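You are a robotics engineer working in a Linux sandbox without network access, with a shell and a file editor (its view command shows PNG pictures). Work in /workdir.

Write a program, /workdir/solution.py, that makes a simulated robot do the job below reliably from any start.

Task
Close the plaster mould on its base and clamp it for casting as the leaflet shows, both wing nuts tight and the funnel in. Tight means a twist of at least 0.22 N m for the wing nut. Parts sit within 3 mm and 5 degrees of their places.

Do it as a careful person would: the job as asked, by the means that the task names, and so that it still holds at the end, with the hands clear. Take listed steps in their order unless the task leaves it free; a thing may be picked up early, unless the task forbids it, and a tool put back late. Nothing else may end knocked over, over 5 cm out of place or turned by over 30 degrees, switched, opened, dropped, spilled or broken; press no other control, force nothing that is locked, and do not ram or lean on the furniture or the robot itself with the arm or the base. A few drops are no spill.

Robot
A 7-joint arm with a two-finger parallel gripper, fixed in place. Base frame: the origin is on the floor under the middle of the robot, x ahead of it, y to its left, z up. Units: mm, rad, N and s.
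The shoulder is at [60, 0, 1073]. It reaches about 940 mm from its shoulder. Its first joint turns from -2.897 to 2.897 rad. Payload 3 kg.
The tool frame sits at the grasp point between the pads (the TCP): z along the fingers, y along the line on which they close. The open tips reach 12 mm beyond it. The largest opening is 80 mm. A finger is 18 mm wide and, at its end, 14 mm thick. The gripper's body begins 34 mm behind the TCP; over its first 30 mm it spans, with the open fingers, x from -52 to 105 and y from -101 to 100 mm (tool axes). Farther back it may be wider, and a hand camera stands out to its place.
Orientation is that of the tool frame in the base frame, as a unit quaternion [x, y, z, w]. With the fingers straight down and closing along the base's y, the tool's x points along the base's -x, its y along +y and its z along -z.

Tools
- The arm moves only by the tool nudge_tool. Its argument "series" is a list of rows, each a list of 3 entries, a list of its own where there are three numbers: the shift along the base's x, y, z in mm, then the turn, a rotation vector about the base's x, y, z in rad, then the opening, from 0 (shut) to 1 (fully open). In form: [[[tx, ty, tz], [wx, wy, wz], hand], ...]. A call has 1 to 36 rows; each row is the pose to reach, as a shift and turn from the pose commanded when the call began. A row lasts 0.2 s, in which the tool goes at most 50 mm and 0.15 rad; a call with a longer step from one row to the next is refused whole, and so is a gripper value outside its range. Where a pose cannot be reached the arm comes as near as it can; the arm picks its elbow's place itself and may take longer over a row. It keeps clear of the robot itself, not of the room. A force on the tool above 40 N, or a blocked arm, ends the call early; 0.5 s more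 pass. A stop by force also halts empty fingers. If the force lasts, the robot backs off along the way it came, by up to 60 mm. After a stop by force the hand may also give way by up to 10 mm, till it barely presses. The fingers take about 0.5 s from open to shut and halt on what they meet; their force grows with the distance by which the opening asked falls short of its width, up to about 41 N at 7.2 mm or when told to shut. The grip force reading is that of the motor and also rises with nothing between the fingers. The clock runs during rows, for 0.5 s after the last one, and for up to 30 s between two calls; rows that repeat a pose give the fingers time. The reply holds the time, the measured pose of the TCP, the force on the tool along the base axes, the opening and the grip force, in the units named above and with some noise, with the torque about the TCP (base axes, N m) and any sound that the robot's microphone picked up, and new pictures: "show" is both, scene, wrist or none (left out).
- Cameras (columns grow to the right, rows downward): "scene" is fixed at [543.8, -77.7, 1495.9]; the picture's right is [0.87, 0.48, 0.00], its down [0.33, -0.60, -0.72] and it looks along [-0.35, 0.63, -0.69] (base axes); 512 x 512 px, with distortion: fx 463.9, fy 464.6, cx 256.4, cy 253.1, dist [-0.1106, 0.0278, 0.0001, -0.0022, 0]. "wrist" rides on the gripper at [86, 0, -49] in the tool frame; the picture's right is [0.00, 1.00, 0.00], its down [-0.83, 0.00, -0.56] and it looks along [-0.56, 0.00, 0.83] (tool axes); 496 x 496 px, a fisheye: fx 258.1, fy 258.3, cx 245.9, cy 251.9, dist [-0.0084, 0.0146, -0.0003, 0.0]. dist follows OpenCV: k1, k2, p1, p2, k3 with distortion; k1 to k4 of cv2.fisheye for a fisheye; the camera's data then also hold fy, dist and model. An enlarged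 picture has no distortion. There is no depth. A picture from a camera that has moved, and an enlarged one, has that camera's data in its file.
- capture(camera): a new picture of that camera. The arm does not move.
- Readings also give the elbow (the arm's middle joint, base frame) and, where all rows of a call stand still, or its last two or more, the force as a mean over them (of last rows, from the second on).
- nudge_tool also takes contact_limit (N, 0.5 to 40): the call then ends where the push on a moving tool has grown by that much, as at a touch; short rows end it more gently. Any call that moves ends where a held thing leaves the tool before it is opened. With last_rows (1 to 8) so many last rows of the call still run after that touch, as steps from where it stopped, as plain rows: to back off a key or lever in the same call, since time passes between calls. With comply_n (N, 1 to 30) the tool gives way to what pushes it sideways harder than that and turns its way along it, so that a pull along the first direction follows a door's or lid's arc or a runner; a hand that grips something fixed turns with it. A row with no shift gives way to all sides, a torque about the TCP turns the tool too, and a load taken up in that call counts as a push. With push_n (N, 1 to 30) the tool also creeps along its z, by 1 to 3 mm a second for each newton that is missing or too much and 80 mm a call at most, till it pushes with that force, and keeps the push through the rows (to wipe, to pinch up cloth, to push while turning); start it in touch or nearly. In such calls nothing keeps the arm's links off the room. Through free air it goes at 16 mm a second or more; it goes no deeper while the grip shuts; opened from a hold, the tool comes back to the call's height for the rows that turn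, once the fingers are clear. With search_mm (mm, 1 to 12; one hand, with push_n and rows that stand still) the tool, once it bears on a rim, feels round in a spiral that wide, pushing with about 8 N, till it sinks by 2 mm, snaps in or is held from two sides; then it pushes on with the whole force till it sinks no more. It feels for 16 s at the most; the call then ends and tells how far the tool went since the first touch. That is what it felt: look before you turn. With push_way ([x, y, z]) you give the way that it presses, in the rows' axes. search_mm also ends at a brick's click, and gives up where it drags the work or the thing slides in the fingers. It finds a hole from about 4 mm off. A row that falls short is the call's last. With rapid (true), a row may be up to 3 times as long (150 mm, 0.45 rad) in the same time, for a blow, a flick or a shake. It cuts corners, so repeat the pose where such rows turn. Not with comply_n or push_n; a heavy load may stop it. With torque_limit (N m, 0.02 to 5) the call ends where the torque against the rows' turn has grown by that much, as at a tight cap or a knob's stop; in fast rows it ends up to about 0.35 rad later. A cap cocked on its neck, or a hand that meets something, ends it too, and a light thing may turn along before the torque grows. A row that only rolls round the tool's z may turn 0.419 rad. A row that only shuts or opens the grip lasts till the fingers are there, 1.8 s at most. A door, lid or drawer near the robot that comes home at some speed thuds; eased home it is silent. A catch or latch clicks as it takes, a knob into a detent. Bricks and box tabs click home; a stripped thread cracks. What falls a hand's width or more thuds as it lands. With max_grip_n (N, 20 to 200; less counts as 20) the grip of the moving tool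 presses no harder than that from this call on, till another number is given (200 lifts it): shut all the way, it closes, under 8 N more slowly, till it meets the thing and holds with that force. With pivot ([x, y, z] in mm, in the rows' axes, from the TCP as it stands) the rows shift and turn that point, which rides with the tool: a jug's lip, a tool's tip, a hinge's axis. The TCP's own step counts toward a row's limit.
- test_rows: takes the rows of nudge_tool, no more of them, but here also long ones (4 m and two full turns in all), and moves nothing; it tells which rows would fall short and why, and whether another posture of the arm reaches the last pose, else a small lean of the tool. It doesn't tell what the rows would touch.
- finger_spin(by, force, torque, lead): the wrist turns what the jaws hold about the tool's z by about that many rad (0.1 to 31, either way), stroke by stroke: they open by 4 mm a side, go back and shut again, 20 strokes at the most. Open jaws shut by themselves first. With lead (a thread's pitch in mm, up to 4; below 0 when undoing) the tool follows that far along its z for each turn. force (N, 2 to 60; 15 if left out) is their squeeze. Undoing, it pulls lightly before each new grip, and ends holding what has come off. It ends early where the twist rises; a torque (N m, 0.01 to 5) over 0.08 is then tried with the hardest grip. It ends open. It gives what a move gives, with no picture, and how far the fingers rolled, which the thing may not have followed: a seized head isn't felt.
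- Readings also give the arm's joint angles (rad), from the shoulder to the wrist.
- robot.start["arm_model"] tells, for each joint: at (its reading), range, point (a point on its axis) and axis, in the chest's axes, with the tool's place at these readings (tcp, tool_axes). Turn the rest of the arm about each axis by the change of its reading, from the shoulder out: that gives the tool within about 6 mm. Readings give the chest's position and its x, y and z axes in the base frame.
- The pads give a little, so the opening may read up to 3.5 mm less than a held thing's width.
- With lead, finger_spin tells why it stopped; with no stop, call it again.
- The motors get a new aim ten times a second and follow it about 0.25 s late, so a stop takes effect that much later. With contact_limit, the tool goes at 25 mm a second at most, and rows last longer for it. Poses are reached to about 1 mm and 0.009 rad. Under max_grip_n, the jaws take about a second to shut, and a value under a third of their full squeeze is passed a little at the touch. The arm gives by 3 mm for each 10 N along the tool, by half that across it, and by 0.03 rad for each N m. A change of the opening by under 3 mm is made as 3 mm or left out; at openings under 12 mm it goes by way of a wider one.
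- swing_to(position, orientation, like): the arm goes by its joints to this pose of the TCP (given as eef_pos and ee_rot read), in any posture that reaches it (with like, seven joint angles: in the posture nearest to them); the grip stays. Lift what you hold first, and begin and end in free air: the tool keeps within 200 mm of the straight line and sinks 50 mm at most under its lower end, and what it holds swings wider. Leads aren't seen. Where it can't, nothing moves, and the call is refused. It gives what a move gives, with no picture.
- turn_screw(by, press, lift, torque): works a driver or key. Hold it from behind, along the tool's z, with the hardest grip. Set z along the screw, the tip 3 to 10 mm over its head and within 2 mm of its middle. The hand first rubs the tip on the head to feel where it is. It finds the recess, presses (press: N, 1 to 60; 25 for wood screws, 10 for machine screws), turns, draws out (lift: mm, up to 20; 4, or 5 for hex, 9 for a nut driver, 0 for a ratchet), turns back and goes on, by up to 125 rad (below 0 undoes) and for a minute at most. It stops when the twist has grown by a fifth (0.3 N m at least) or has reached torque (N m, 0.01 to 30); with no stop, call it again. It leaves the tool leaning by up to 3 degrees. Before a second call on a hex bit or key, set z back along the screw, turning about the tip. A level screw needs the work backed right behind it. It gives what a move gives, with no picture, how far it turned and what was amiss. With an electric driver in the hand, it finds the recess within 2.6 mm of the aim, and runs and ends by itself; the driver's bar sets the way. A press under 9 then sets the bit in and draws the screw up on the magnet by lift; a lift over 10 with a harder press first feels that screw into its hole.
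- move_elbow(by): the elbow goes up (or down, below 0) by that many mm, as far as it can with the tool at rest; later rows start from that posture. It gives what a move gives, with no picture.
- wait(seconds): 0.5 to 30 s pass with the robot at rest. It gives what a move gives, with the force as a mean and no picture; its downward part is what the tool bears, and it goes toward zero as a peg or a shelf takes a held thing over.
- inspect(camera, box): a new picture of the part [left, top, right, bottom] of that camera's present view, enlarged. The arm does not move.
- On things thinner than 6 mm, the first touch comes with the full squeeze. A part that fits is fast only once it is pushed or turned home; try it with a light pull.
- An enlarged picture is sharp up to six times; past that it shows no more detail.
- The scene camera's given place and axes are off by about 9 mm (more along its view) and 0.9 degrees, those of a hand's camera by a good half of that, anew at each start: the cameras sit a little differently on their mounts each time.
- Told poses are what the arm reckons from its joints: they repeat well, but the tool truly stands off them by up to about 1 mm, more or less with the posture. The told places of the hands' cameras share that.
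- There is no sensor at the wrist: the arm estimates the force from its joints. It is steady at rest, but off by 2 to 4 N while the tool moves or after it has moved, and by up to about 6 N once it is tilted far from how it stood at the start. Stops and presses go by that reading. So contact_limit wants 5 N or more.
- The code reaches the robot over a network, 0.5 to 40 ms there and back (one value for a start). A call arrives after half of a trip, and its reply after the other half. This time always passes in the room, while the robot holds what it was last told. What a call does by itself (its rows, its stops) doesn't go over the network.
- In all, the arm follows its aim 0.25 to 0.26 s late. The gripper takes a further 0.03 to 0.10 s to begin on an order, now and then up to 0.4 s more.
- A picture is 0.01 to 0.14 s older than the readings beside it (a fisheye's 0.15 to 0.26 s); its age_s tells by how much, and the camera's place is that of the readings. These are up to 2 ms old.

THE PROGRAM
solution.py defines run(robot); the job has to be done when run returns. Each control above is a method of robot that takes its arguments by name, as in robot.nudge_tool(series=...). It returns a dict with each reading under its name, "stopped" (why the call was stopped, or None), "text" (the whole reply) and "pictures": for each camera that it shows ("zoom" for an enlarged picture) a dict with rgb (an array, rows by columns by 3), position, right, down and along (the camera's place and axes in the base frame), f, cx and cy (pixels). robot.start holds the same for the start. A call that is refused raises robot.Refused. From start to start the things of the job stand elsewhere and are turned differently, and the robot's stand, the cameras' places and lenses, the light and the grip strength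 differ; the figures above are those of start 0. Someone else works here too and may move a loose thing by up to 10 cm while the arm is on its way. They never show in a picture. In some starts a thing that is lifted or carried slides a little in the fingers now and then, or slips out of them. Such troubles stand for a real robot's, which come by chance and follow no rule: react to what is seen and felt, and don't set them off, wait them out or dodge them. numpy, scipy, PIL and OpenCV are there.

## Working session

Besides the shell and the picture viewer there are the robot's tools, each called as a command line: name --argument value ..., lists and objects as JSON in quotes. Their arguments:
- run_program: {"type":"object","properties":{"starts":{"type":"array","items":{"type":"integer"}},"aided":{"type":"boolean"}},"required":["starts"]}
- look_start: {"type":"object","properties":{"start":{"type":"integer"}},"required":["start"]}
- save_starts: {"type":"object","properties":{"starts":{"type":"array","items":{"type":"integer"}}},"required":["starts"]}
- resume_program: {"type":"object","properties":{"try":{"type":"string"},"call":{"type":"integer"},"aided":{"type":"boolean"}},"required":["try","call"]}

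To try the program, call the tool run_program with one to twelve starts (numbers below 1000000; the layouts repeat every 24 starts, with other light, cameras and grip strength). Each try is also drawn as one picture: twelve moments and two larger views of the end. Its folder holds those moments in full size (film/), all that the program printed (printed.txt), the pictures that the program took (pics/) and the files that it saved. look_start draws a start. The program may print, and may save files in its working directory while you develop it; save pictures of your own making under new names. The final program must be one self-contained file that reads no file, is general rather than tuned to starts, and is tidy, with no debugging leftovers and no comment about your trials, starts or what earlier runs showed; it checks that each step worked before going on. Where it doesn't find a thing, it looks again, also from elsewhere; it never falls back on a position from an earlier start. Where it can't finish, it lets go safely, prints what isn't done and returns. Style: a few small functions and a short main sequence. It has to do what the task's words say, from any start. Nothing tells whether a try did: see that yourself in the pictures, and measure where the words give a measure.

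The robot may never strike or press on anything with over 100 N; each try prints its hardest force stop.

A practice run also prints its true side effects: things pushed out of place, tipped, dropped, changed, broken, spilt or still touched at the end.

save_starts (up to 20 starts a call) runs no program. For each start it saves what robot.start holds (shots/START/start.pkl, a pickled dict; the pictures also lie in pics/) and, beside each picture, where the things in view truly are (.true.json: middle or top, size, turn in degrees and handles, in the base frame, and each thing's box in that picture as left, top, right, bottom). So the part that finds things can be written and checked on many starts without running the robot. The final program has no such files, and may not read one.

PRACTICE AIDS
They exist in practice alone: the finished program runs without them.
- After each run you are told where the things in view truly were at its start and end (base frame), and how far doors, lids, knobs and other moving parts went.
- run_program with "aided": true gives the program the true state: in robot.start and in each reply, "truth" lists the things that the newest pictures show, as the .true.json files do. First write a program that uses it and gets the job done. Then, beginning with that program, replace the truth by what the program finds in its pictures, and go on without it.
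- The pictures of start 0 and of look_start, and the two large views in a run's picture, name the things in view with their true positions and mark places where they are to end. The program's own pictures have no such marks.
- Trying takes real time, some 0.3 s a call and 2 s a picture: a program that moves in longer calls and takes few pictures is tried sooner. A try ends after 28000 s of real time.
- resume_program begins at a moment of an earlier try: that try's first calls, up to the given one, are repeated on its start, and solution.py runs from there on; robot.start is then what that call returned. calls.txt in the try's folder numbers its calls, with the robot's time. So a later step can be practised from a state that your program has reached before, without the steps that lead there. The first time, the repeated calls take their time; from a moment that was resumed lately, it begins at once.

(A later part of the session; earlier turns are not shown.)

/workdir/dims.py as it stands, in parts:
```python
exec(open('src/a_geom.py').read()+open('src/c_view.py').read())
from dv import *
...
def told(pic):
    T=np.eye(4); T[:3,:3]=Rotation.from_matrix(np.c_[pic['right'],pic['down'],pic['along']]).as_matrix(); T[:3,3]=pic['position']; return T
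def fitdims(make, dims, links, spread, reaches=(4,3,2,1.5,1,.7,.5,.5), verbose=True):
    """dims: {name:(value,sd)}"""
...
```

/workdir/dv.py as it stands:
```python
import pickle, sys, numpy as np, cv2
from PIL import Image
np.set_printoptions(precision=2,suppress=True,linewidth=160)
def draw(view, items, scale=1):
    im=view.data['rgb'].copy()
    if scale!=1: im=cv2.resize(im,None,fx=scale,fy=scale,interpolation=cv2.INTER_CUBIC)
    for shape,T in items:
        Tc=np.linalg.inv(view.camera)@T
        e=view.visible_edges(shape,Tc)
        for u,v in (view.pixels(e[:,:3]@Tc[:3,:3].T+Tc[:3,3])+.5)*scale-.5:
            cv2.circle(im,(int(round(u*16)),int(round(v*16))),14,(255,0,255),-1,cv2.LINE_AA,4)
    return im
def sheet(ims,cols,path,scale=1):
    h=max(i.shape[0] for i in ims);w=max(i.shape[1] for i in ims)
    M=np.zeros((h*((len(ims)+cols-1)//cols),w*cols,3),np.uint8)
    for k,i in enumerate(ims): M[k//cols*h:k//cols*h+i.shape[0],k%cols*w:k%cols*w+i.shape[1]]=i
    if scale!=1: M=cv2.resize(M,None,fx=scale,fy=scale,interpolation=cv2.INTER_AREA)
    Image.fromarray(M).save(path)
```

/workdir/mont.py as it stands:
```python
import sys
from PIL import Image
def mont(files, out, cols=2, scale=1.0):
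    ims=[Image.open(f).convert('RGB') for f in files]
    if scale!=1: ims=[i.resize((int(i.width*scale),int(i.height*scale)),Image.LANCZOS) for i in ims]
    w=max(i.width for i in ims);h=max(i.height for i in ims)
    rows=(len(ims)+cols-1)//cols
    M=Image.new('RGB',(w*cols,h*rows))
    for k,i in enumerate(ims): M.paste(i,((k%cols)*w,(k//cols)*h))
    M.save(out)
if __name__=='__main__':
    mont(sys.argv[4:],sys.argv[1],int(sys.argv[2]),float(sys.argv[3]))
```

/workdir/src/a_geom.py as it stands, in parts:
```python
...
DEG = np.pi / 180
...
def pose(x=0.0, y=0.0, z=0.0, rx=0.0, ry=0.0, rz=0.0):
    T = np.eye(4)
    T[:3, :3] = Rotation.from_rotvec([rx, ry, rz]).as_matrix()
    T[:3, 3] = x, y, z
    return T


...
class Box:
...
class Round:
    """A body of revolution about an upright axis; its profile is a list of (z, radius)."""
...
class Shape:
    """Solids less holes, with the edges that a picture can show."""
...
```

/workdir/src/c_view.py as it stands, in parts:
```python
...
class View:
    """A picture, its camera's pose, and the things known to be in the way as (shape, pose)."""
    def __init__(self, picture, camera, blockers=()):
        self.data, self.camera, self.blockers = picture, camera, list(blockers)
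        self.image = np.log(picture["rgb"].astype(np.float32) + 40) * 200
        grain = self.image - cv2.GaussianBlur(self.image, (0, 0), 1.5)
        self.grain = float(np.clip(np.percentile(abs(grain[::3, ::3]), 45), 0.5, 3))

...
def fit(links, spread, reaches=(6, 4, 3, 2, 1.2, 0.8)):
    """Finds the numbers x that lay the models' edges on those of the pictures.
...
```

run_program --starts '[0,1,3,5,7,8]' --aided true

```text
start 0: the program ran to its end; ended at 32 s after 26 calls; force stops 0; side effects: none; picture: runs/007_start0/film.png
truly, at the start (base frame, mm): plaster foot plug middle [211.0, 754.0, 761.0], turned 126.0 degrees; plaster mould half middle [134.0, 823.0, 802.0], turned -173.0 degrees; plaster mould half middle [542.0, 385.0, 802.0], turned 162.0 degrees; mould yoke middle [319.0, 344.0, 773.0], turned -7.0 degrees; mould yoke middle [403.0, 405.0, 773.0], turned 25.0 degrees; plaster collar middle [-13.0, 642.0, 763.0], turned 72.0 degrees; clamp bar middle [139.0, 497.0, 758.0], turned -46.0 degrees; slip funnel middle [51.0, 730.0, 788.0], turned 148.0 degrees; wing nut middle [104.0, 697.0, 791.0], turned 58.0 degrees; wing nut middle [144.0, 671.0, 791.0], turned 58.0 degrees; funnel rest middle [94.0, 703.0, 768.0], turned -32.0 degrees
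truly, at the end (base frame, mm): plaster foot plug middle [211.0, 754.0, 761.0], turned 126.0 degrees; plaster mould half middle [134.0, 823.0, 802.0], turned -173.0 degrees; plaster mould half middle [542.0, 385.0, 802.0], turned 162.0 degrees; mould yoke middle [319.0, 344.0, 773.0], turned -7.0 degrees; mould yoke middle [403.0, 405.0, 773.0], turned 25.0 degrees; plaster collar middle [-13.0, 642.0, 763.0], turned 72.0 degrees; clamp bar middle [139.0, 497.0, 758.0], turned -46.0 degrees; slip funnel middle [51.0, 730.0, 788.0], turned 148.0 degrees; wing nut middle [104.0, 697.0, 791.0], turned 58.0 degrees; wing nut middle [144.0, 671.0, 791.0], turned 58.0 degrees; casting base middle [255.0, 566.0, 835.0], turned -45.0 degrees; funnel rest middle [94.0, 703.0, 768.0], turned -32.0 degrees; leaflet middle [471.0, 782.0, 883.0], turned -45.0 degrees
truly, parts that move: spares box back clip turns from 0 (shut) to 120 (open) degrees: 0 at the start, 0 to 0 on the way, 0 at the end
q7 0.46 est 0.48 spare 188 q4 1.99 err [-0.7  0.1 -0.2] [-3.  3.  0.] None
q7 0.75 est 0.82 spare 73 q4 1.43 err [-0.2 -0.1 -0.3] [-3.  3.  0.] None
q7 0.13 est 0.02 spare 283 q4 2.34 err [-0.5 -0.6  0. ] [0. 4. 0.] None
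q7 1.29 est 1.37 spare 185 q4 1.96 err [-0.5 -0.1 -0.4] [ 3. -1.  2.] None
q7 0.97 est 1.01 spare 343 q4 2.52 err [-0.4 -0.7 -0.2] [-1.  5.  2.] None
q7 -1.02 est -0.95 spare 161 q4 1.87 err [ 0.4 -0.3 -0. ] [-2.  0.  1.] None
q7 -2.60 est -2.56 spare 148 q4 1.81 err [ 0.2 -0.6  0. ] [ 3. -3.  3.] None

start 1: the program ran to its end; ended at 30 s after 24 calls; force stops 0; side effects: none; picture: runs/007_start1/film.png
truly, at the start (base frame, mm): plaster foot plug middle [427.0, 661.0, 761.0], turned -130.0 degrees; plaster mould half middle [289.0, 748.0, 802.0], turned 176.0 degrees; plaster mould half middle [647.0, 397.0, 802.0], turned -53.0 degrees; mould yoke middle [488.0, 234.0, 773.0], turned 35.0 degrees; mould yoke middle [552.0, 318.0, 773.0], turned -149.0 degrees; plaster collar middle [201.0, 468.0, 763.0], turned 48.0 degrees; clamp bar middle [327.0, 340.0, 758.0], turned 148.0 degrees; slip funnel middle [152.0, 624.0, 788.0], turned 148.0 degrees; wing nut middle [205.0, 592.0, 791.0], turned 58.0 degrees; wing nut middle [246.0, 567.0, 791.0], turned 58.0 degrees; casting base middle [396.0, 495.0, 835.0], turned -45.0 degrees; red picture tile middle [658.0, 71.0, 757.0], turned 140.0 degrees; blue picture tile middle [721.0, 141.0, 757.0], turned -140.0 degrees
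truly, at the end (base frame, mm): plaster foot plug middle [427.0, 661.0, 761.0], turned -130.0 degrees; plaster mould half middle [289.0, 748.0, 802.0], turned 176.0 degrees; plaster mould half middle [647.0, 397.0, 802.0], turned -53.0 degrees; mould yoke middle [488.0, 234.0, 773.0], turned 35.0 degrees; mould yoke middle [552.0, 318.0, 773.0], turned -149.0 degrees; plaster collar middle [201.0, 468.0, 763.0], turned 48.0 degrees; clamp bar middle [327.0, 340.0, 758.0], turned 148.0 degrees; slip funnel middle [152.0, 624.0, 788.0], turned 148.0 degrees; wing nut middle [205.0, 592.0, 791.0], turned 58.0 degrees; wing nut middle [246.0, 567.0, 791.0], turned 58.0 degrees; casting base middle [396.0, 495.0, 835.0], turned -45.0 degrees; funnel rest middle [195.0, 598.0, 768.0], turned -32.0 degrees; leaflet middle [598.0, 758.0, 883.0], turned -59.0 degrees
truly, parts that move: spares box back clip turns from 0 (shut) to 120 (open) degrees: 0 at the start, 0 to 0 on the way, 0 at the end
q7 0.21 est 0.19 spare 192 q4 2.00 err [-0.5 -0.1 -0.3] [2. 1. 3.] None
q7 0.68 est 0.60 spare 132 q4 1.74 err [-0.8 -0.4 -0.1] [2. 1. 3.] None
q7 -0.26 est -0.26 spare 220 q4 2.11 err [ 0.2 -0.6  0.4] [3. 3. 3.] None
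q7 1.15 est 1.13 spare 179 q4 1.94 err [-0.4  0.6  0. ] [-3.  1.  0.] None
q7 0.42 est 0.50 spare 362 q4 2.60 err [-0.2 -0.1 -0. ] [-0.  3.  0.] None
q7 -1.14 est -1.17 spare 174 q4 1.92 err [-0.1  0.7 -0. ] [-2. -0. -1.] None
q7 -2.73 est -2.81 spare 142 q4 1.78 err [-0.2 -0.3 -0.2] [ 3. -1.  3.] None

start 3: the program ran to its end; ended at 30 s after 24 calls; force stops 0; side effects: none; picture: runs/007_start3/film.png
truly, at the start (base frame, mm): plaster foot plug middle [847.0, 162.0, 761.0], turned 70.0 degrees; plaster mould half middle [551.0, 323.0, 802.0], turned -61.0 degrees; plaster mould half middle [712.0, -85.0, 802.0], turned 0.0 degrees; mould yoke middle [589.0, -183.0, 773.0], turned 161.0 degrees; mould yoke middle [807.0, -161.0, 773.0], turned 172.0 degrees; plaster collar middle [837.0, 299.0, 763.0], turned 93.0 degrees; clamp bar middle [528.0, 77.0, 758.0], turned -86.0 degrees; slip funnel middle [670.0, 366.0, 788.0], turned 91.0 degrees; wing nut middle [671.0, 304.0, 791.0], turned 1.0 degrees; wing nut middle [672.0, 256.0, 791.0], turned 1.0 degrees; casting base middle [680.0, 70.0, 835.0], turned -90.0 degrees
truly, at the end (base frame, mm): plaster foot plug middle [847.0, 162.0, 761.0], turned 70.0 degrees; plaster mould half middle [551.0, 323.0, 802.0], turned -61.0 degrees; plaster mould half middle [712.0, -85.0, 802.0], turned 0.0 degrees; mould yoke middle [589.0, -183.0, 773.0], turned 161.0 degrees; mould yoke middle [807.0, -161.0, 773.0], turned 172.0 degrees; plaster collar middle [837.0, 299.0, 763.0], turned 93.0 degrees; clamp bar middle [528.0, 77.0, 758.0], turned -86.0 degrees; slip funnel middle [670.0, 366.0, 788.0], turned 91.0 degrees; wing nut middle [671.0, 304.0, 791.0], turned 1.0 degrees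; wing nut middle [672.0, 256.0, 791.0], turned 1.0 degrees; casting base middle [680.0, 70.0, 835.0], turned -90.0 degrees; funnel rest middle [671.0, 316.0, 768.0], turned -89.0 degrees; leaflet middle [1013.0, 77.0, 883.0], turned -95.0 degrees
truly, parts that move: spares box back clip turns from 0 (shut) to 120 (open) degrees: 0 at the start, 0 to 0 on the way, 0 at the end
q7 0.11 est 0.12 spare 168 q4 1.90 err [ 0.1  0.1 -0.5] [-0. -0. -0.] None
q7 0.55 est 0.52 spare 127 q4 1.72 err [-0.9  0.1 -0.1] [-2. -0. -0.] None
q7 -0.34 est -0.31 spare 181 q4 1.96 err [-0.2 -0.5 -0.2] [-0. -0. -0.] None
q7 1.03 est 1.06 spare 152 q4 1.83 err [ 0.2 -0.1  0.4] [3. 4. 2.] None
q7 0.27 est 0.29 spare 339 q4 2.53 err [-0.1 -0.6  0.5] [ 0.  1. -2.] None
q7 -1.27 est -1.26 spare 153 q4 1.83 err [-0.4 -0.3  0.7] [-3.  4. -1.] None
q7 -2.83 est -2.88 spare 116 q4 1.66 err [-0.4 -0.3 -0.1] [ 4. -2.  0.] None

start 5: the program ran to its end; ended at 30 s after 24 calls; force stops 0; side effects: none; picture: runs/007_start5/film.png
truly, at the start (base frame, mm): plaster foot plug middle [125.0, 560.0, 761.0], turned -54.0 degrees; plaster mould half middle [216.0, 852.0, 802.0], turned -62.0 degrees; plaster mould half middle [575.0, 358.0, 802.0], turned 69.0 degrees; mould yoke middle [521.0, 464.0, 773.0], turned 28.0 degrees; mould yoke middle [422.0, 337.0, 773.0], turned -93.0 degrees; plaster collar middle [265.0, 742.0, 763.0], turned -14.0 degrees; clamp bar middle [244.0, 453.0, 758.0], turned -48.0 degrees; slip funnel middle [126.0, 769.0, 788.0], turned 131.0 degrees; wing nut middle [167.0, 723.0, 791.0], turned 41.0 degrees; wing nut middle [198.0, 687.0, 791.0], turned 41.0 degrees; casting base middle [325.0, 566.0, 835.0], turned -45.0 degrees;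 red picture tile middle [587.0, 141.0, 757.0], turned 140.0 degrees; blue picture tile middle [651.0, 212.0, 757.0], turned -140.0 degrees
truly, at the end (base frame, mm): plaster foot plug middle [125.0, 560.0, 761.0], turned -54.0 degrees; plaster mould half middle [216.0, 852.0, 802.0], turned -62.0 degrees; plaster mould half middle [575.0, 358.0, 802.0], turned 69.0 degrees; mould yoke middle [521.0, 464.0, 773.0], turned 28.0 degrees; mould yoke middle [422.0, 337.0, 773.0], turned -93.0 degrees; plaster collar middle [265.0, 742.0, 763.0], turned -14.0 degrees; clamp bar middle [244.0, 453.0, 758.0], turned -48.0 degrees; slip funnel middle [126.0, 769.0, 788.0], turned 131.0 degrees; wing nut middle [167.0, 723.0, 791.0], turned 41.0 degrees; wing nut middle [198.0, 687.0, 791.0], turned 41.0 degrees; casting base middle [325.0, 566.0, 835.0], turned -45.0 degrees; funnel rest middle [159.0, 732.0, 768.0], turned -49.0 degrees; leaflet middle [545.0, 763.0, 883.0], turned -53.0 degrees
truly, parts that move: spares box back clip turns from 0 (shut) to 120 (open) degrees: 0 at the start, 0 to 0 on the way, 0 at the end
q7 0.39 est 0.37 spare 166 q4 1.89 err [-0.6  0.  -0.2] [-0. -4.  0.] None
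q7 0.81 est 0.72 spare 73 q4 1.42 err [-0.4 -0.1 -0.4] [-0. -4. -1.] None
q7 -0.07 est -0.07 spare 236 q4 2.17 err [ 0.3 -0.6  0.1] [-2. -1. -1.] None
q7 1.31 est 1.29 spare 155 q4 1.84 err [-0.6  0.6 -0.1] [-5.  2. -4.] None
q7 0.77 est 0.81 spare 327 q4 2.48 err [-0.3  0.3  0.1] [ 3. -4. -0.] None
q7 -0.99 est -1.06 spare 141 q4 1.77 err [-0.2  0.2  0.5] [ 1. -1.  3.] None
q7 -2.52 est -2.66 spare 117 q4 1.67 err [0.2 0.4 0.1] [1. 3. 0.] None

start 7: the program ran to its end; ended at 32 s after 26 calls; force stops 0; side effects: none; picture: runs/007_start7/film.png
truly, at the start (base frame, mm): plaster foot plug middle [231.0, 529.0, 761.0], turned -105.0 degrees; plaster mould half middle [362.0, 807.0, 802.0], turned -106.0 degrees; plaster mould half middle [523.0, 698.0, 802.0], turned 148.0 degrees; mould yoke middle [604.0, 258.0, 773.0], turned 80.0 degrees; mould yoke middle [656.0, 357.0, 773.0], turned -172.0 degrees; plaster collar middle [162.0, 668.0, 763.0], turned -66.0 degrees; clamp bar middle [413.0, 400.0, 758.0], turned -31.0 degrees; slip funnel middle [233.0, 748.0, 788.0], turned 129.0 degrees; wing nut middle [271.0, 699.0, 791.0], turned 39.0 degrees; wing nut middle [302.0, 662.0, 791.0], turned 39.0 degrees
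truly, at the end (base frame, mm): plaster foot plug middle [231.0, 529.0, 761.0], turned -105.0 degrees; plaster mould half middle [362.0, 807.0, 802.0], turned -106.0 degrees; plaster mould half middle [523.0, 698.0, 802.0], turned 148.0 degrees; mould yoke middle [604.0, 258.0, 773.0], turned 80.0 degrees; mould yoke middle [656.0, 357.0, 773.0], turned -172.0 degrees; plaster collar middle [162.0, 668.0, 763.0], turned -66.0 degrees; clamp bar middle [413.0, 400.0, 758.0], turned -31.0 degrees; slip funnel middle [233.0, 748.0, 788.0], turned 129.0 degrees; wing nut middle [271.0, 699.0, 791.0], turned 39.0 degrees; wing nut middle [302.0, 662.0, 791.0], turned 39.0 degrees; casting base middle [467.0, 566.0, 835.0], turned -45.0 degrees; funnel rest middle [264.0, 709.0, 768.0], turned -51.0 degrees; leaflet middle [670.0, 826.0, 883.0], turned -43.0 degrees
truly, parts that move: spares box back clip turns from 0 (shut) to 120 (open) degrees: 0 at the start, 0 to 0 on the way, 0 at the end
q7 0.20 est 0.17 spare 100 q4 1.58 err [-0.2 -0.2 -0.8] [-0.  0.  2.] None
q7 0.59 est 0.52 spare 50 q4 1.28 err [ 0.  -0.1 -0.4] [-0.  0.  2.] None
q7 -0.22 est -0.22 spare 129 q4 1.72 err [ 0.4 -0.6  0. ] [2. 1. 0.] None
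q7 1.14 est 1.14 spare 83 q4 1.48 err [0.1 0.2 0. ] [-1. -3.  2.] None
q7 0.37 est 0.35 spare 266 q4 2.28 err [ 0.  -0.5 -0.2] [-0. -6. -3.] None
q7 -1.17 est -1.27 spare 80 q4 1.45 err [-0.3 -0.2  0.1] [-1.  4. -1.] None
q7 -2.66 est -2.83 spare 44 q4 1.22 err [ 0.1 -0.1  0.3] [-2. -1.  0.] None

start 8: the program ran to its end; ended at 30 s after 24 calls; force stops 0; side effects: none; picture: runs/007_start8/film.png
truly, at the start (base frame, mm): plaster foot plug middle [211.0, 802.0, 761.0], turned 19.0 degrees; plaster mould half middle [303.0, 721.0, 802.0], turned 150.0 degrees; plaster mould half middle [513.0, 435.0, 802.0], turned -108.0 degrees; mould yoke middle [560.0, 307.0, 773.0], turned 149.0 degrees; mould yoke middle [595.0, 507.0, 773.0], turned -109.0 degrees; plaster collar middle [143.0, 579.0, 763.0], turned -97.0 degrees; clamp bar middle [285.0, 429.0, 758.0], turned -47.0 degrees; slip funnel middle [133.0, 727.0, 788.0], turned 138.0 degrees; wing nut middle [179.0, 686.0, 791.0], turned 48.0 degrees; wing nut middle [214.0, 654.0, 791.0], turned 48.0 degrees; casting base middle [361.0, 530.0, 835.0], turned -45.0 degrees
truly, at the end (base frame, mm): plaster foot plug middle [211.0, 802.0, 761.0], turned 19.0 degrees; plaster mould half middle [303.0, 721.0, 802.0], turned 150.0 degrees; plaster mould half middle [513.0, 435.0, 802.0], turned -108.0 degrees; mould yoke middle [560.0, 307.0, 773.0], turned 149.0 degrees; mould yoke middle [595.0, 507.0, 773.0], turned -109.0 degrees; plaster collar middle [143.0, 579.0, 763.0], turned -97.0 degrees; clamp bar middle [285.0, 429.0, 758.0], turned -47.0 degrees; slip funnel middle [133.0, 727.0, 788.0], turned 138.0 degrees; wing nut middle [179.0, 686.0, 791.0], turned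 48.0 degrees; wing nut middle [214.0, 654.0, 791.0], turned 48.0 degrees; casting base middle [361.0, 530.0, 835.0], turned -45.0 degrees; funnel rest middle [170.0, 694.0, 768.0], turned -42.0 degrees; leaflet middle [572.0, 781.0, 883.0], turned -47.0 degrees
truly, parts that move: spares box back clip turns from 0 (shut) to 120 (open) degrees: 0 at the start, 0 to 0 on the way, 0 at the end
q7 0.30 est 0.28 spare 182 q4 1.96 err [-0.6 -0.1  0. ] [ 3. -3.  0.] None
q7 0.74 est 0.67 spare 104 q4 1.60 err [-0.2  0.1  0.1] [ 3. -3. -1.] None
q7 -0.17 est -0.17 spare 231 q4 2.15 err [ 0.3 -0.2  0.3] [ 4. -0. -1.] None
q7 1.22 est 1.21 spare 170 q4 1.91 err [-0.3 -0.4 -0.3] [-3.  1. -2.] None
q7 0.61 est 0.67 spare 347 q4 2.55 err [0.1 0.  0.4] [-1. -1.  2.] None
q7 -1.09 est -1.11 spare 159 q4 1.85 err [0.2 0.1 0.4] [-3.  3. -2.] None
q7 -2.64 est -2.73 spare 131 q4 1.73 err [ 0.1 -0.4  0.8] [-3.  3.  0.] None
```

```bash
cd /workdir; P=runs/007_start0/pics; ls $P | grep png | tr '\n' ' '; Q=runs/007_start5/pics; python3 mont.py v/a.png 3 1.0 $(ls $P/*zoom.png | tail -2) $(ls $Q/*zoom.png | tail -2 | head -1)  $(ls $P/*wrist.png | sed -n '3,4p') $(ls $Q/*wrist.png | sed -n '2p')
```

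```text
000_scene.png 000_wrist.png 002_wrist.png 006_wrist.png 008_wrist.png 011_wrist.png 013_wrist.png 014_zoom.png 017_wrist.png 018_zoom.png 020_wrist.png 021_zoom.png 024_wrist.png 025_zoom.png 029_zoom.png 031_zoom.png 
```

View /workdir/v/a.png

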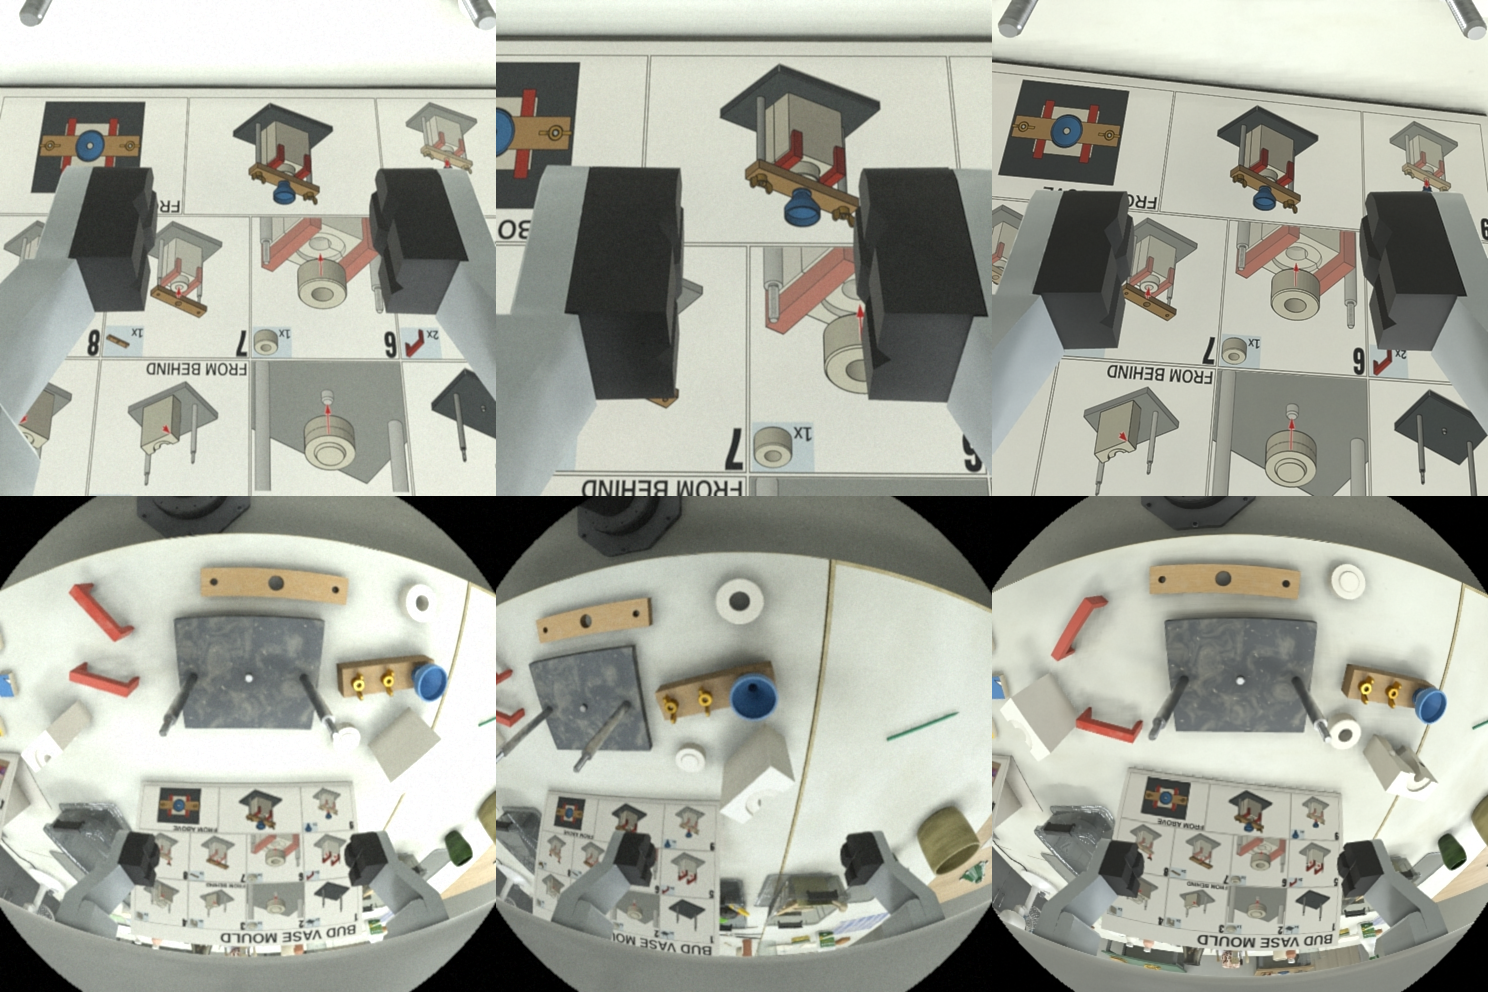

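```bash
cd /workdir; python3 - <<'EOF'
s=open('src/c_view.py').read()
s=s.replace('np.log(picture["rgb"].astype(np.float32) + 40) * 200','picture["rgb"].astype(np.float32)')
open('src/c_view.py','w').write(s)
EOF
cat >> dv.py <<'EOF'
import glob
def load(run):
    """log entries with their pictures put back"""
    L=pickle.load(open(f'runs/{run}/log.pkl','rb'))
    files=sorted(glob.glob(f'runs/{run}/pics/*.png'),key=lambda f:(int(f.split('/')[-1].split('_')[0]),f))
    i=0; last=None
    for n,k,r in L:
        if 'eef_pos' in r: last=r
        r['last']=last
        for c in sorted(r['pictures']):
            assert c in files[i],(c,files[i])
            r['pictures'][c]['rgb']=np.array(Image.open(files[i]).convert('RGB')); r['pictures'][c]['file']=files[i]; i+=1
    return L
EOF
sed -i '/^LOG=/d' dims.py
cat > t4.py <<'EOF'
exec(open('dims.py').read())
def base(hx=100,hy=85,h=15,sx=78,sr=7,sh=127,st=155,tr=4,pr=6,ph=9):
    return Shape([Box((-hx,hx),(-hy,hy),(-h,0)),Round((-1,pr),(ph-1.5,pr),(ph,pr-1.5))]+[Round((-1,sr),(sh,sr),(sh+.001,tr),(st-1,tr),(st,tr-1),x=x) for x in(-sx,sx)])
def hand(w):
    return Shape([Box((-9,9),sorted((s*w/2,s*(w/2+14))),(-6,12)) for s in(1,-1)]+[Box((-10,10),sorted((s*(w/2+8),s*(w/2+27))),(-34,-6)) for s in(1,-1)]+[Box((-22,22),(-102,102),(-100,-34))])
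out=[]
for st in (0,1,3,5,7,8):
    L=load(f'007_start{st}')
    t=[t for n,k,r in L for t in r.get('truth') or [] if t['name']=='casting base'][0]
    B=pose(*t['centre'][:2],765,rz=t['yaw']*DEG)
    E=[(p,r['last']) for n,k,r in L[1:] for c,p in r['pictures'].items()][-13:]
    M0=pose(86,0,-48.3); M0[:3,:3]=Rotation.from_matrix(np.array([[0,1,0],[-.827,0,-.5622],[-.5622,0,.827]]).T).as_matrix()
    tools=[]
    for p,l in E:
        T=told(p)@inv(M0); T[:3,3]=l['eef_pos']; tools.append(T)
    V=[View(p,T@M0) for (p,l),T in zip(E,tools)]
    use=[0,1,2,4,6,8,10]
    def links(ks): return [(V[k],lambda x,k=k,j=j: inv(pose(*x[10+3*j:13+3*j])@tools[k]@M0@pose(*x[:6]))@B@pose(x[6],x[7],x[8],0,0,x[9])) for j,k in enumerate(ks)]
    sp=[5,5,5,.01,.01,.01,3,3,3,.01]+[.3]*21
    x,s=fit([(v,base(),f) for v,f in links(use)],sp,(12,8,6,4,3,2,1.2,.8))
    M0=M0@pose(*x[:6]); B=B@pose(x[6],x[7],x[8],0,0,x[9])
    for v,T,(p,l) in zip(V,tools,E): v.camera=T@M0; v.blockers=[(hand(l['gripper_width']),T)]
    print(st,M0[:3,3],B[:3,3]-[*t['centre'][:2],765],s,'offs',x[10:].std().round(2))
    x,sh=fitdims(base,dict(hx=(100,.5),hy=(85,.5),h=(15,1),sx=(78,.5),sr=(7,.3),sh=(127,1),st=(155,.2),tr=(4,.3)),links(use),sp,(1.5,1,.7,.5))
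    M0=M0@pose(*x[:6]); print('  ',M0[:3,3],B[2,3]+x[8])
    for k in (11,):
        v=V[k]; w=E[k][1]['gripper_width']; v.blockers=[]; v.camera=M0
        def pad(x1,x0,z1,z0,t,g): return Shape([Box((x0,x1),sorted((s*(w/2+g),s*(w/2+t))),(z0,z1)) for s in(1,-1)])
        x,sh=fitdims(pad,dict(x1=(9,.05),x0=(-9,1),z1=(12,.05),z0=(-6,1),t=(9.5,1),g=(0,.5)),[(v,lambda x:inv(M0)@pose(*x))],[2,2,2],(3,2,1.5,1,.7,.5))
        print('   pad shift',x); out.append(draw(v,[(sh,pose(*x))])[130:400])
sheet(out,3,'v/a.png')
EOF
python3 t4.py
```

```text
0 [ 87.88  -2.59 -46.51] [-0.66 -1.03  2.95] 0.6998275895866268 offs 0.19
   hx=99.89±0.13 hy=84.74±0.13 h=14.47±0.53 sx=78.06±0.11 sr=6.89±0.05 sh=127.00±0.24 st=154.90±0.18 tr=3.83±0.07 | med miss 0.238 sup 0.72
   [ 88.17  -2.43 -46.65] 768.5506299213338
   x1=9.00±0.05 x0=-8.76±0.60 z1=12.00±0.05 z0=-5.62±0.43 t=9.54±0.44 g=0.10±0.28 | med miss 0.046 sup 0.73
   pad shift [-0.54  0.4  -0.66]
1 [ 82.79   1.74 -52.26] [-0.37 -0.14  1.78] 0.7435385680774409 offs 0.17
   hx=99.88±0.12 hy=84.97±0.12 h=15.14±0.58 sx=78.11±0.11 sr=6.94±0.05 sh=127.09±0.22 st=154.97±0.18 tr=3.85±0.06 | med miss 0.211 sup 0.76
   [ 83.03   1.74 -52.52] 767.1055744849222
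   x1=9.00±0.05 x0=-8.89±0.60 z1=12.00±0.05 z0=-5.80±0.52 t=8.62±0.44 g=0.17±0.29 | med miss 0.048 sup 0.72
   pad shift [-0.67 -0.16  0.31]
3 [ 81.73   0.36 -44.26] [-0.06  0.39  1.94] 0.6973680114415193 offs 0.12
   hx=100.00±0.12 hy=85.04±0.12 h=15.29±0.51 sx=78.03±0.11 sr=6.87±0.05 sh=127.49±0.23 st=154.91±0.17 tr=3.80±0.06 | med miss 0.254 sup 0.72
   [ 81.67   0.37 -44.51] 766.9234172663814
   x1=9.00±0.05 x0=-8.73±0.58 z1=12.00±0.05 z0=-5.69±0.45 t=9.44±0.45 g=0.03±0.29 | med miss 0.048 sup 0.75
   pad shift [-0.44  0.09  0.13]
5 [ 85.72  -1.6  -42.09] [0.78 0.61 2.15] 0.7299091398555406 offs 0.21
   hx=100.23±0.13 hy=85.25±0.12 h=14.88±0.43 sx=78.53±0.11 sr=6.95±0.05 sh=127.74±0.21 st=154.86±0.17 tr=3.83±0.07 | med miss 0.263 sup 0.75
   [ 86.33  -1.6  -42.76] 767.0244413460808
   x1=9.00±0.05 x0=-8.89±0.64 z1=12.00±0.05 z0=-6.11±0.50 t=9.69±0.45 g=0.14±0.29 | med miss 0.086 sup 0.73
   pad shift [ 0.14 -0.   -1.04]
7 [ 86.23   1.59 -51.45] [-1.06 -0.08  0.85] 0.762287533964592 offs 0.22
   hx=99.90±0.12 hy=84.93±0.12 h=15.58±0.45 sx=78.04±0.11 sr=6.94±0.05 sh=127.14±0.22 st=154.98±0.17 tr=3.84±0.07 | med miss 0.199 sup 0.78
   [ 86.21   1.57 -51.69] 766.1057569039975
   x1=9.00±0.05 x0=-8.88±0.60 z1=12.00±0.05 z0=-5.71±0.52 t=8.52±0.44 g=0.07±0.28 | med miss 0.041 sup 0.77
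   pad shift [-0.74  0.19  0.96]
8 [ 78.88  -1.79 -45.44] [-0.96  0.25  0.89] 0.7638505584282296 offs 0.17
   hx=99.97±0.12 hy=84.94±0.12 h=15.75±0.47 sx=78.12±0.10 sr=6.94±0.04 sh=127.19±0.20 st=154.96±0.17 tr=3.87±0.06 | med miss 0.167 sup 0.78
   [ 78.94  -1.72 -45.44] 765.797819666454
   x1=9.00±0.05 x0=-8.83±0.59 z1=12.00±0.05 z0=-5.59±0.53 t=8.66±0.45 g=0.15±0.29 | med miss 0.044 sup 0.73
   pad shift [-0.61  0.25  0.77]
```

View /workdir/v/a.png

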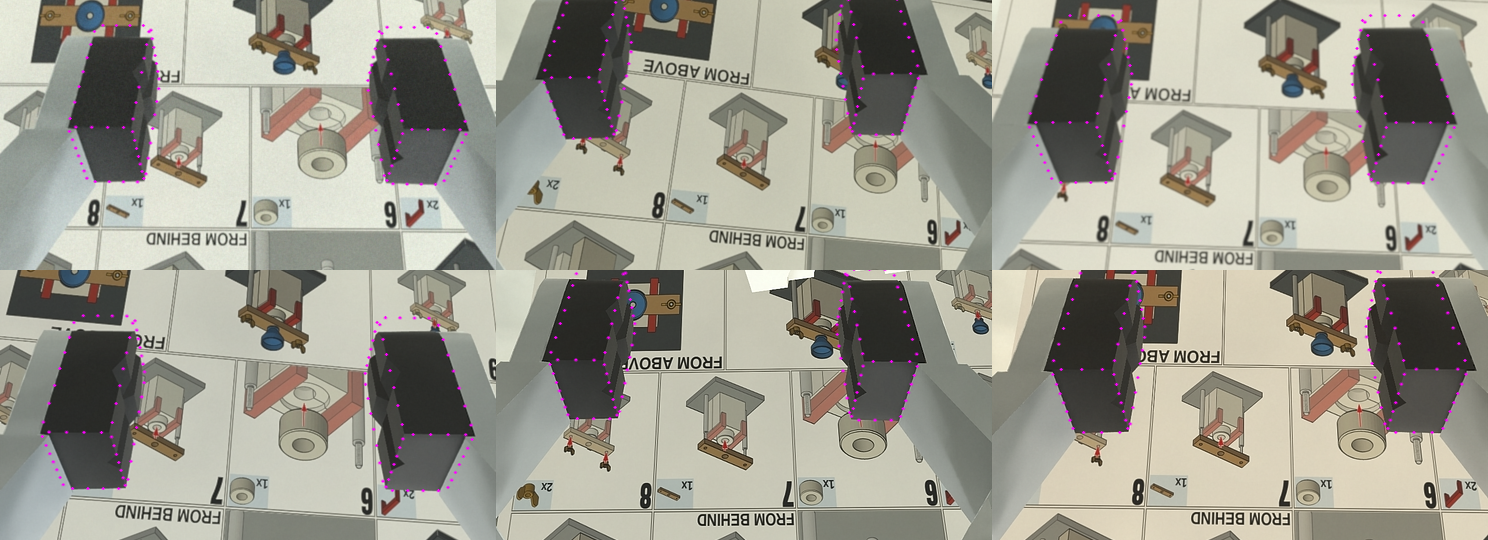

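```bash
cd /workdir; cat > t4.py <<'EOF'
exec(open('dims.py').read())
def base(hx=100,hy=85,h=16,sx=78,sr=7,sh=126,st=154,tr=3.9,pr=6,ph=8):
    return Shape([Box((-hx,hx),(-hy,hy),(-h,0)),Round((-1,pr),(ph-1.5,pr),(ph,pr-1.5))]+[Round((-1,sr),(sh,sr),(sh+.001,tr),(st-1,tr),(st,tr-1),x=x) for x in(-sx,sx)])
def hand(w):
    return Shape([Box((-9,9),sorted((s*w/2,s*(w/2+14))),(-6,12)) for s in(1,-1)]+[Box((-10,10),sorted((s*(w/2+8),s*(w/2+27))),(-34,-6)) for s in(1,-1)]+[Box((-22,22),(-102,102),(-100,-34))])
out=[]
for st in (0,1,3,5,7,8):
    L=load(f'007_start{st}')
    t=[t for n,k,r in L for t in r.get('truth') or [] if t['name']=='casting base'][0]
    B=pose(*t['centre'][:2],766,rz=t['yaw']*DEG)
    E=[(p,r['last']) for n,k,r in L[1:] for c,p in r['pictures'].items()][-13:]
    M0=pose(86,0,-48.3); M0[:3,:3]=Rotation.from_matrix(np.array([[0,1,0],[-.827,0,-.5622],[-.5622,0,.827]]).T).as_matrix()
    tools=[]
    for p,l in E:
        T=told(p)@inv(M0); T[:3,3]=l['eef_pos']; tools.append(T)
    V=[View(p,T@M0) for (p,l),T in zip(E,tools)]
    use=[0,1,2,4,6,8,10]
    def links(ks): return [(V[k],lambda x,k=k,j=j: inv(pose(*x[10+3*j:13+3*j])@tools[k]@M0@pose(*x[:6]))@B@pose(x[6],x[7],x[8],0,0,x[9])) for j,k in enumerate(ks)]
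    sp=[5,5,5,.01,.01,.01,3,3,.05,.01]+[.3]*21
    for R in ((12,8,6,4,3,2,1.2,.8),(2,1.2,.8,.6)):
        x,s=fit([(v,base(),f) for v,f in links(use)],sp,R)
        M0=M0@pose(*x[:6]); B=B@pose(x[6],x[7],x[8],0,0,x[9])
        for v,T,(p,l) in zip(V,tools,E): v.camera=T@M0; v.blockers=[(hand(l['gripper_width']),T)]
    print(st,M0[:3,3],B[:3,3]-[*t['centre'][:2],766],s,'offs',x[10:].std().round(2))
    for k in (11,):
        v=V[k]; w=E[k][1]['gripper_width']; v.blockers=[]; v.camera=M0
        def pad(x1,x0,z1,z0,t,g): return Shape([Box((x0,x1),sorted((s*(w/2+g),s*(w/2+t))),(z0,z1)) for s in(1,-1)])
        x,sh=fitdims(pad,dict(x1=(9,.05),x0=(-9,.05),z1=(9.8,.5),z0=(-5.8,.05),t=(9.5,.2),g=(.1,.2)),[(v,lambda x:inv(M0)@pose(*x))],[2,2,2],(3,2,1.5,1,.7,.5))
        print('   pad shift',x); out.append(draw(v,[(sh,pose(*x))])[100:400])
sheet(out[:3],3,'v/a.png')
EOF
python3 t4.py
```

```text
0 [ 87.9   -2.47 -44.49] [-0.5  -0.89  0.01] 0.6790896172952902 offs 0.22
   x1=9.00±0.05 x0=-9.00±0.05 z1=9.63±0.32 z0=-5.80±0.05 t=9.50±0.17 g=0.08±0.14 | med miss 0.079 sup 0.73
   pad shift [-0.65  0.37  1.69]
1 [ 82.65   1.76 -51.71] [-0.3  -0.08  0.01] 0.7319400110221098 offs 0.16
   x1=9.00±0.05 x0=-9.00±0.05 z1=9.59±0.37 z0=-5.80±0.05 t=9.51±0.18 g=0.09±0.14 | med miss 0.081 sup 0.73
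   pad shift [-0.66 -0.11  0.96]
3 [ 81.71   0.35 -43.55] [0.04 0.37 0.01] 0.6844788889980863 offs 0.14
   x1=9.00±0.05 x0=-9.00±0.05 z1=9.59±0.32 z0=-5.80±0.05 t=9.51±0.17 g=0.08±0.14 | med miss 0.077 sup 0.75
   pad shift [-0.62  0.07  1.32]
5 [ 85.22  -1.6  -40.87] [0.84 0.53 0.  ] 0.7214495170368023 offs 0.19
   x1=9.00±0.05 x0=-9.00±0.05 z1=9.70±0.31 z0=-5.80±0.05 t=9.51±0.17 g=0.09±0.14 | med miss 0.092 sup 0.75
   pad shift [-0.41  0.01  0.55]
7 [ 86.15   1.54 -51.91] [-1.08 -0.11  0.  ] 0.7579930516171052 offs 0.22
   x1=9.00±0.05 x0=-9.00±0.05 z1=9.63±0.34 z0=-5.80±0.05 t=9.52±0.17 g=0.06±0.14 | med miss 0.056 sup 0.77
   pad shift [-0.65  0.19  0.77]
8 [ 78.74  -1.73 -45.73] [-0.93  0.28  0.  ] 0.7588023503792385 offs 0.15
   x1=9.00±0.05 x0=-9.00±0.05 z1=9.59±0.34 z0=-5.80±0.05 t=9.52±0.17 g=0.09±0.14 | med miss 0.083 sup 0.75
   pad shift [-0.49  0.24  0.56]
```

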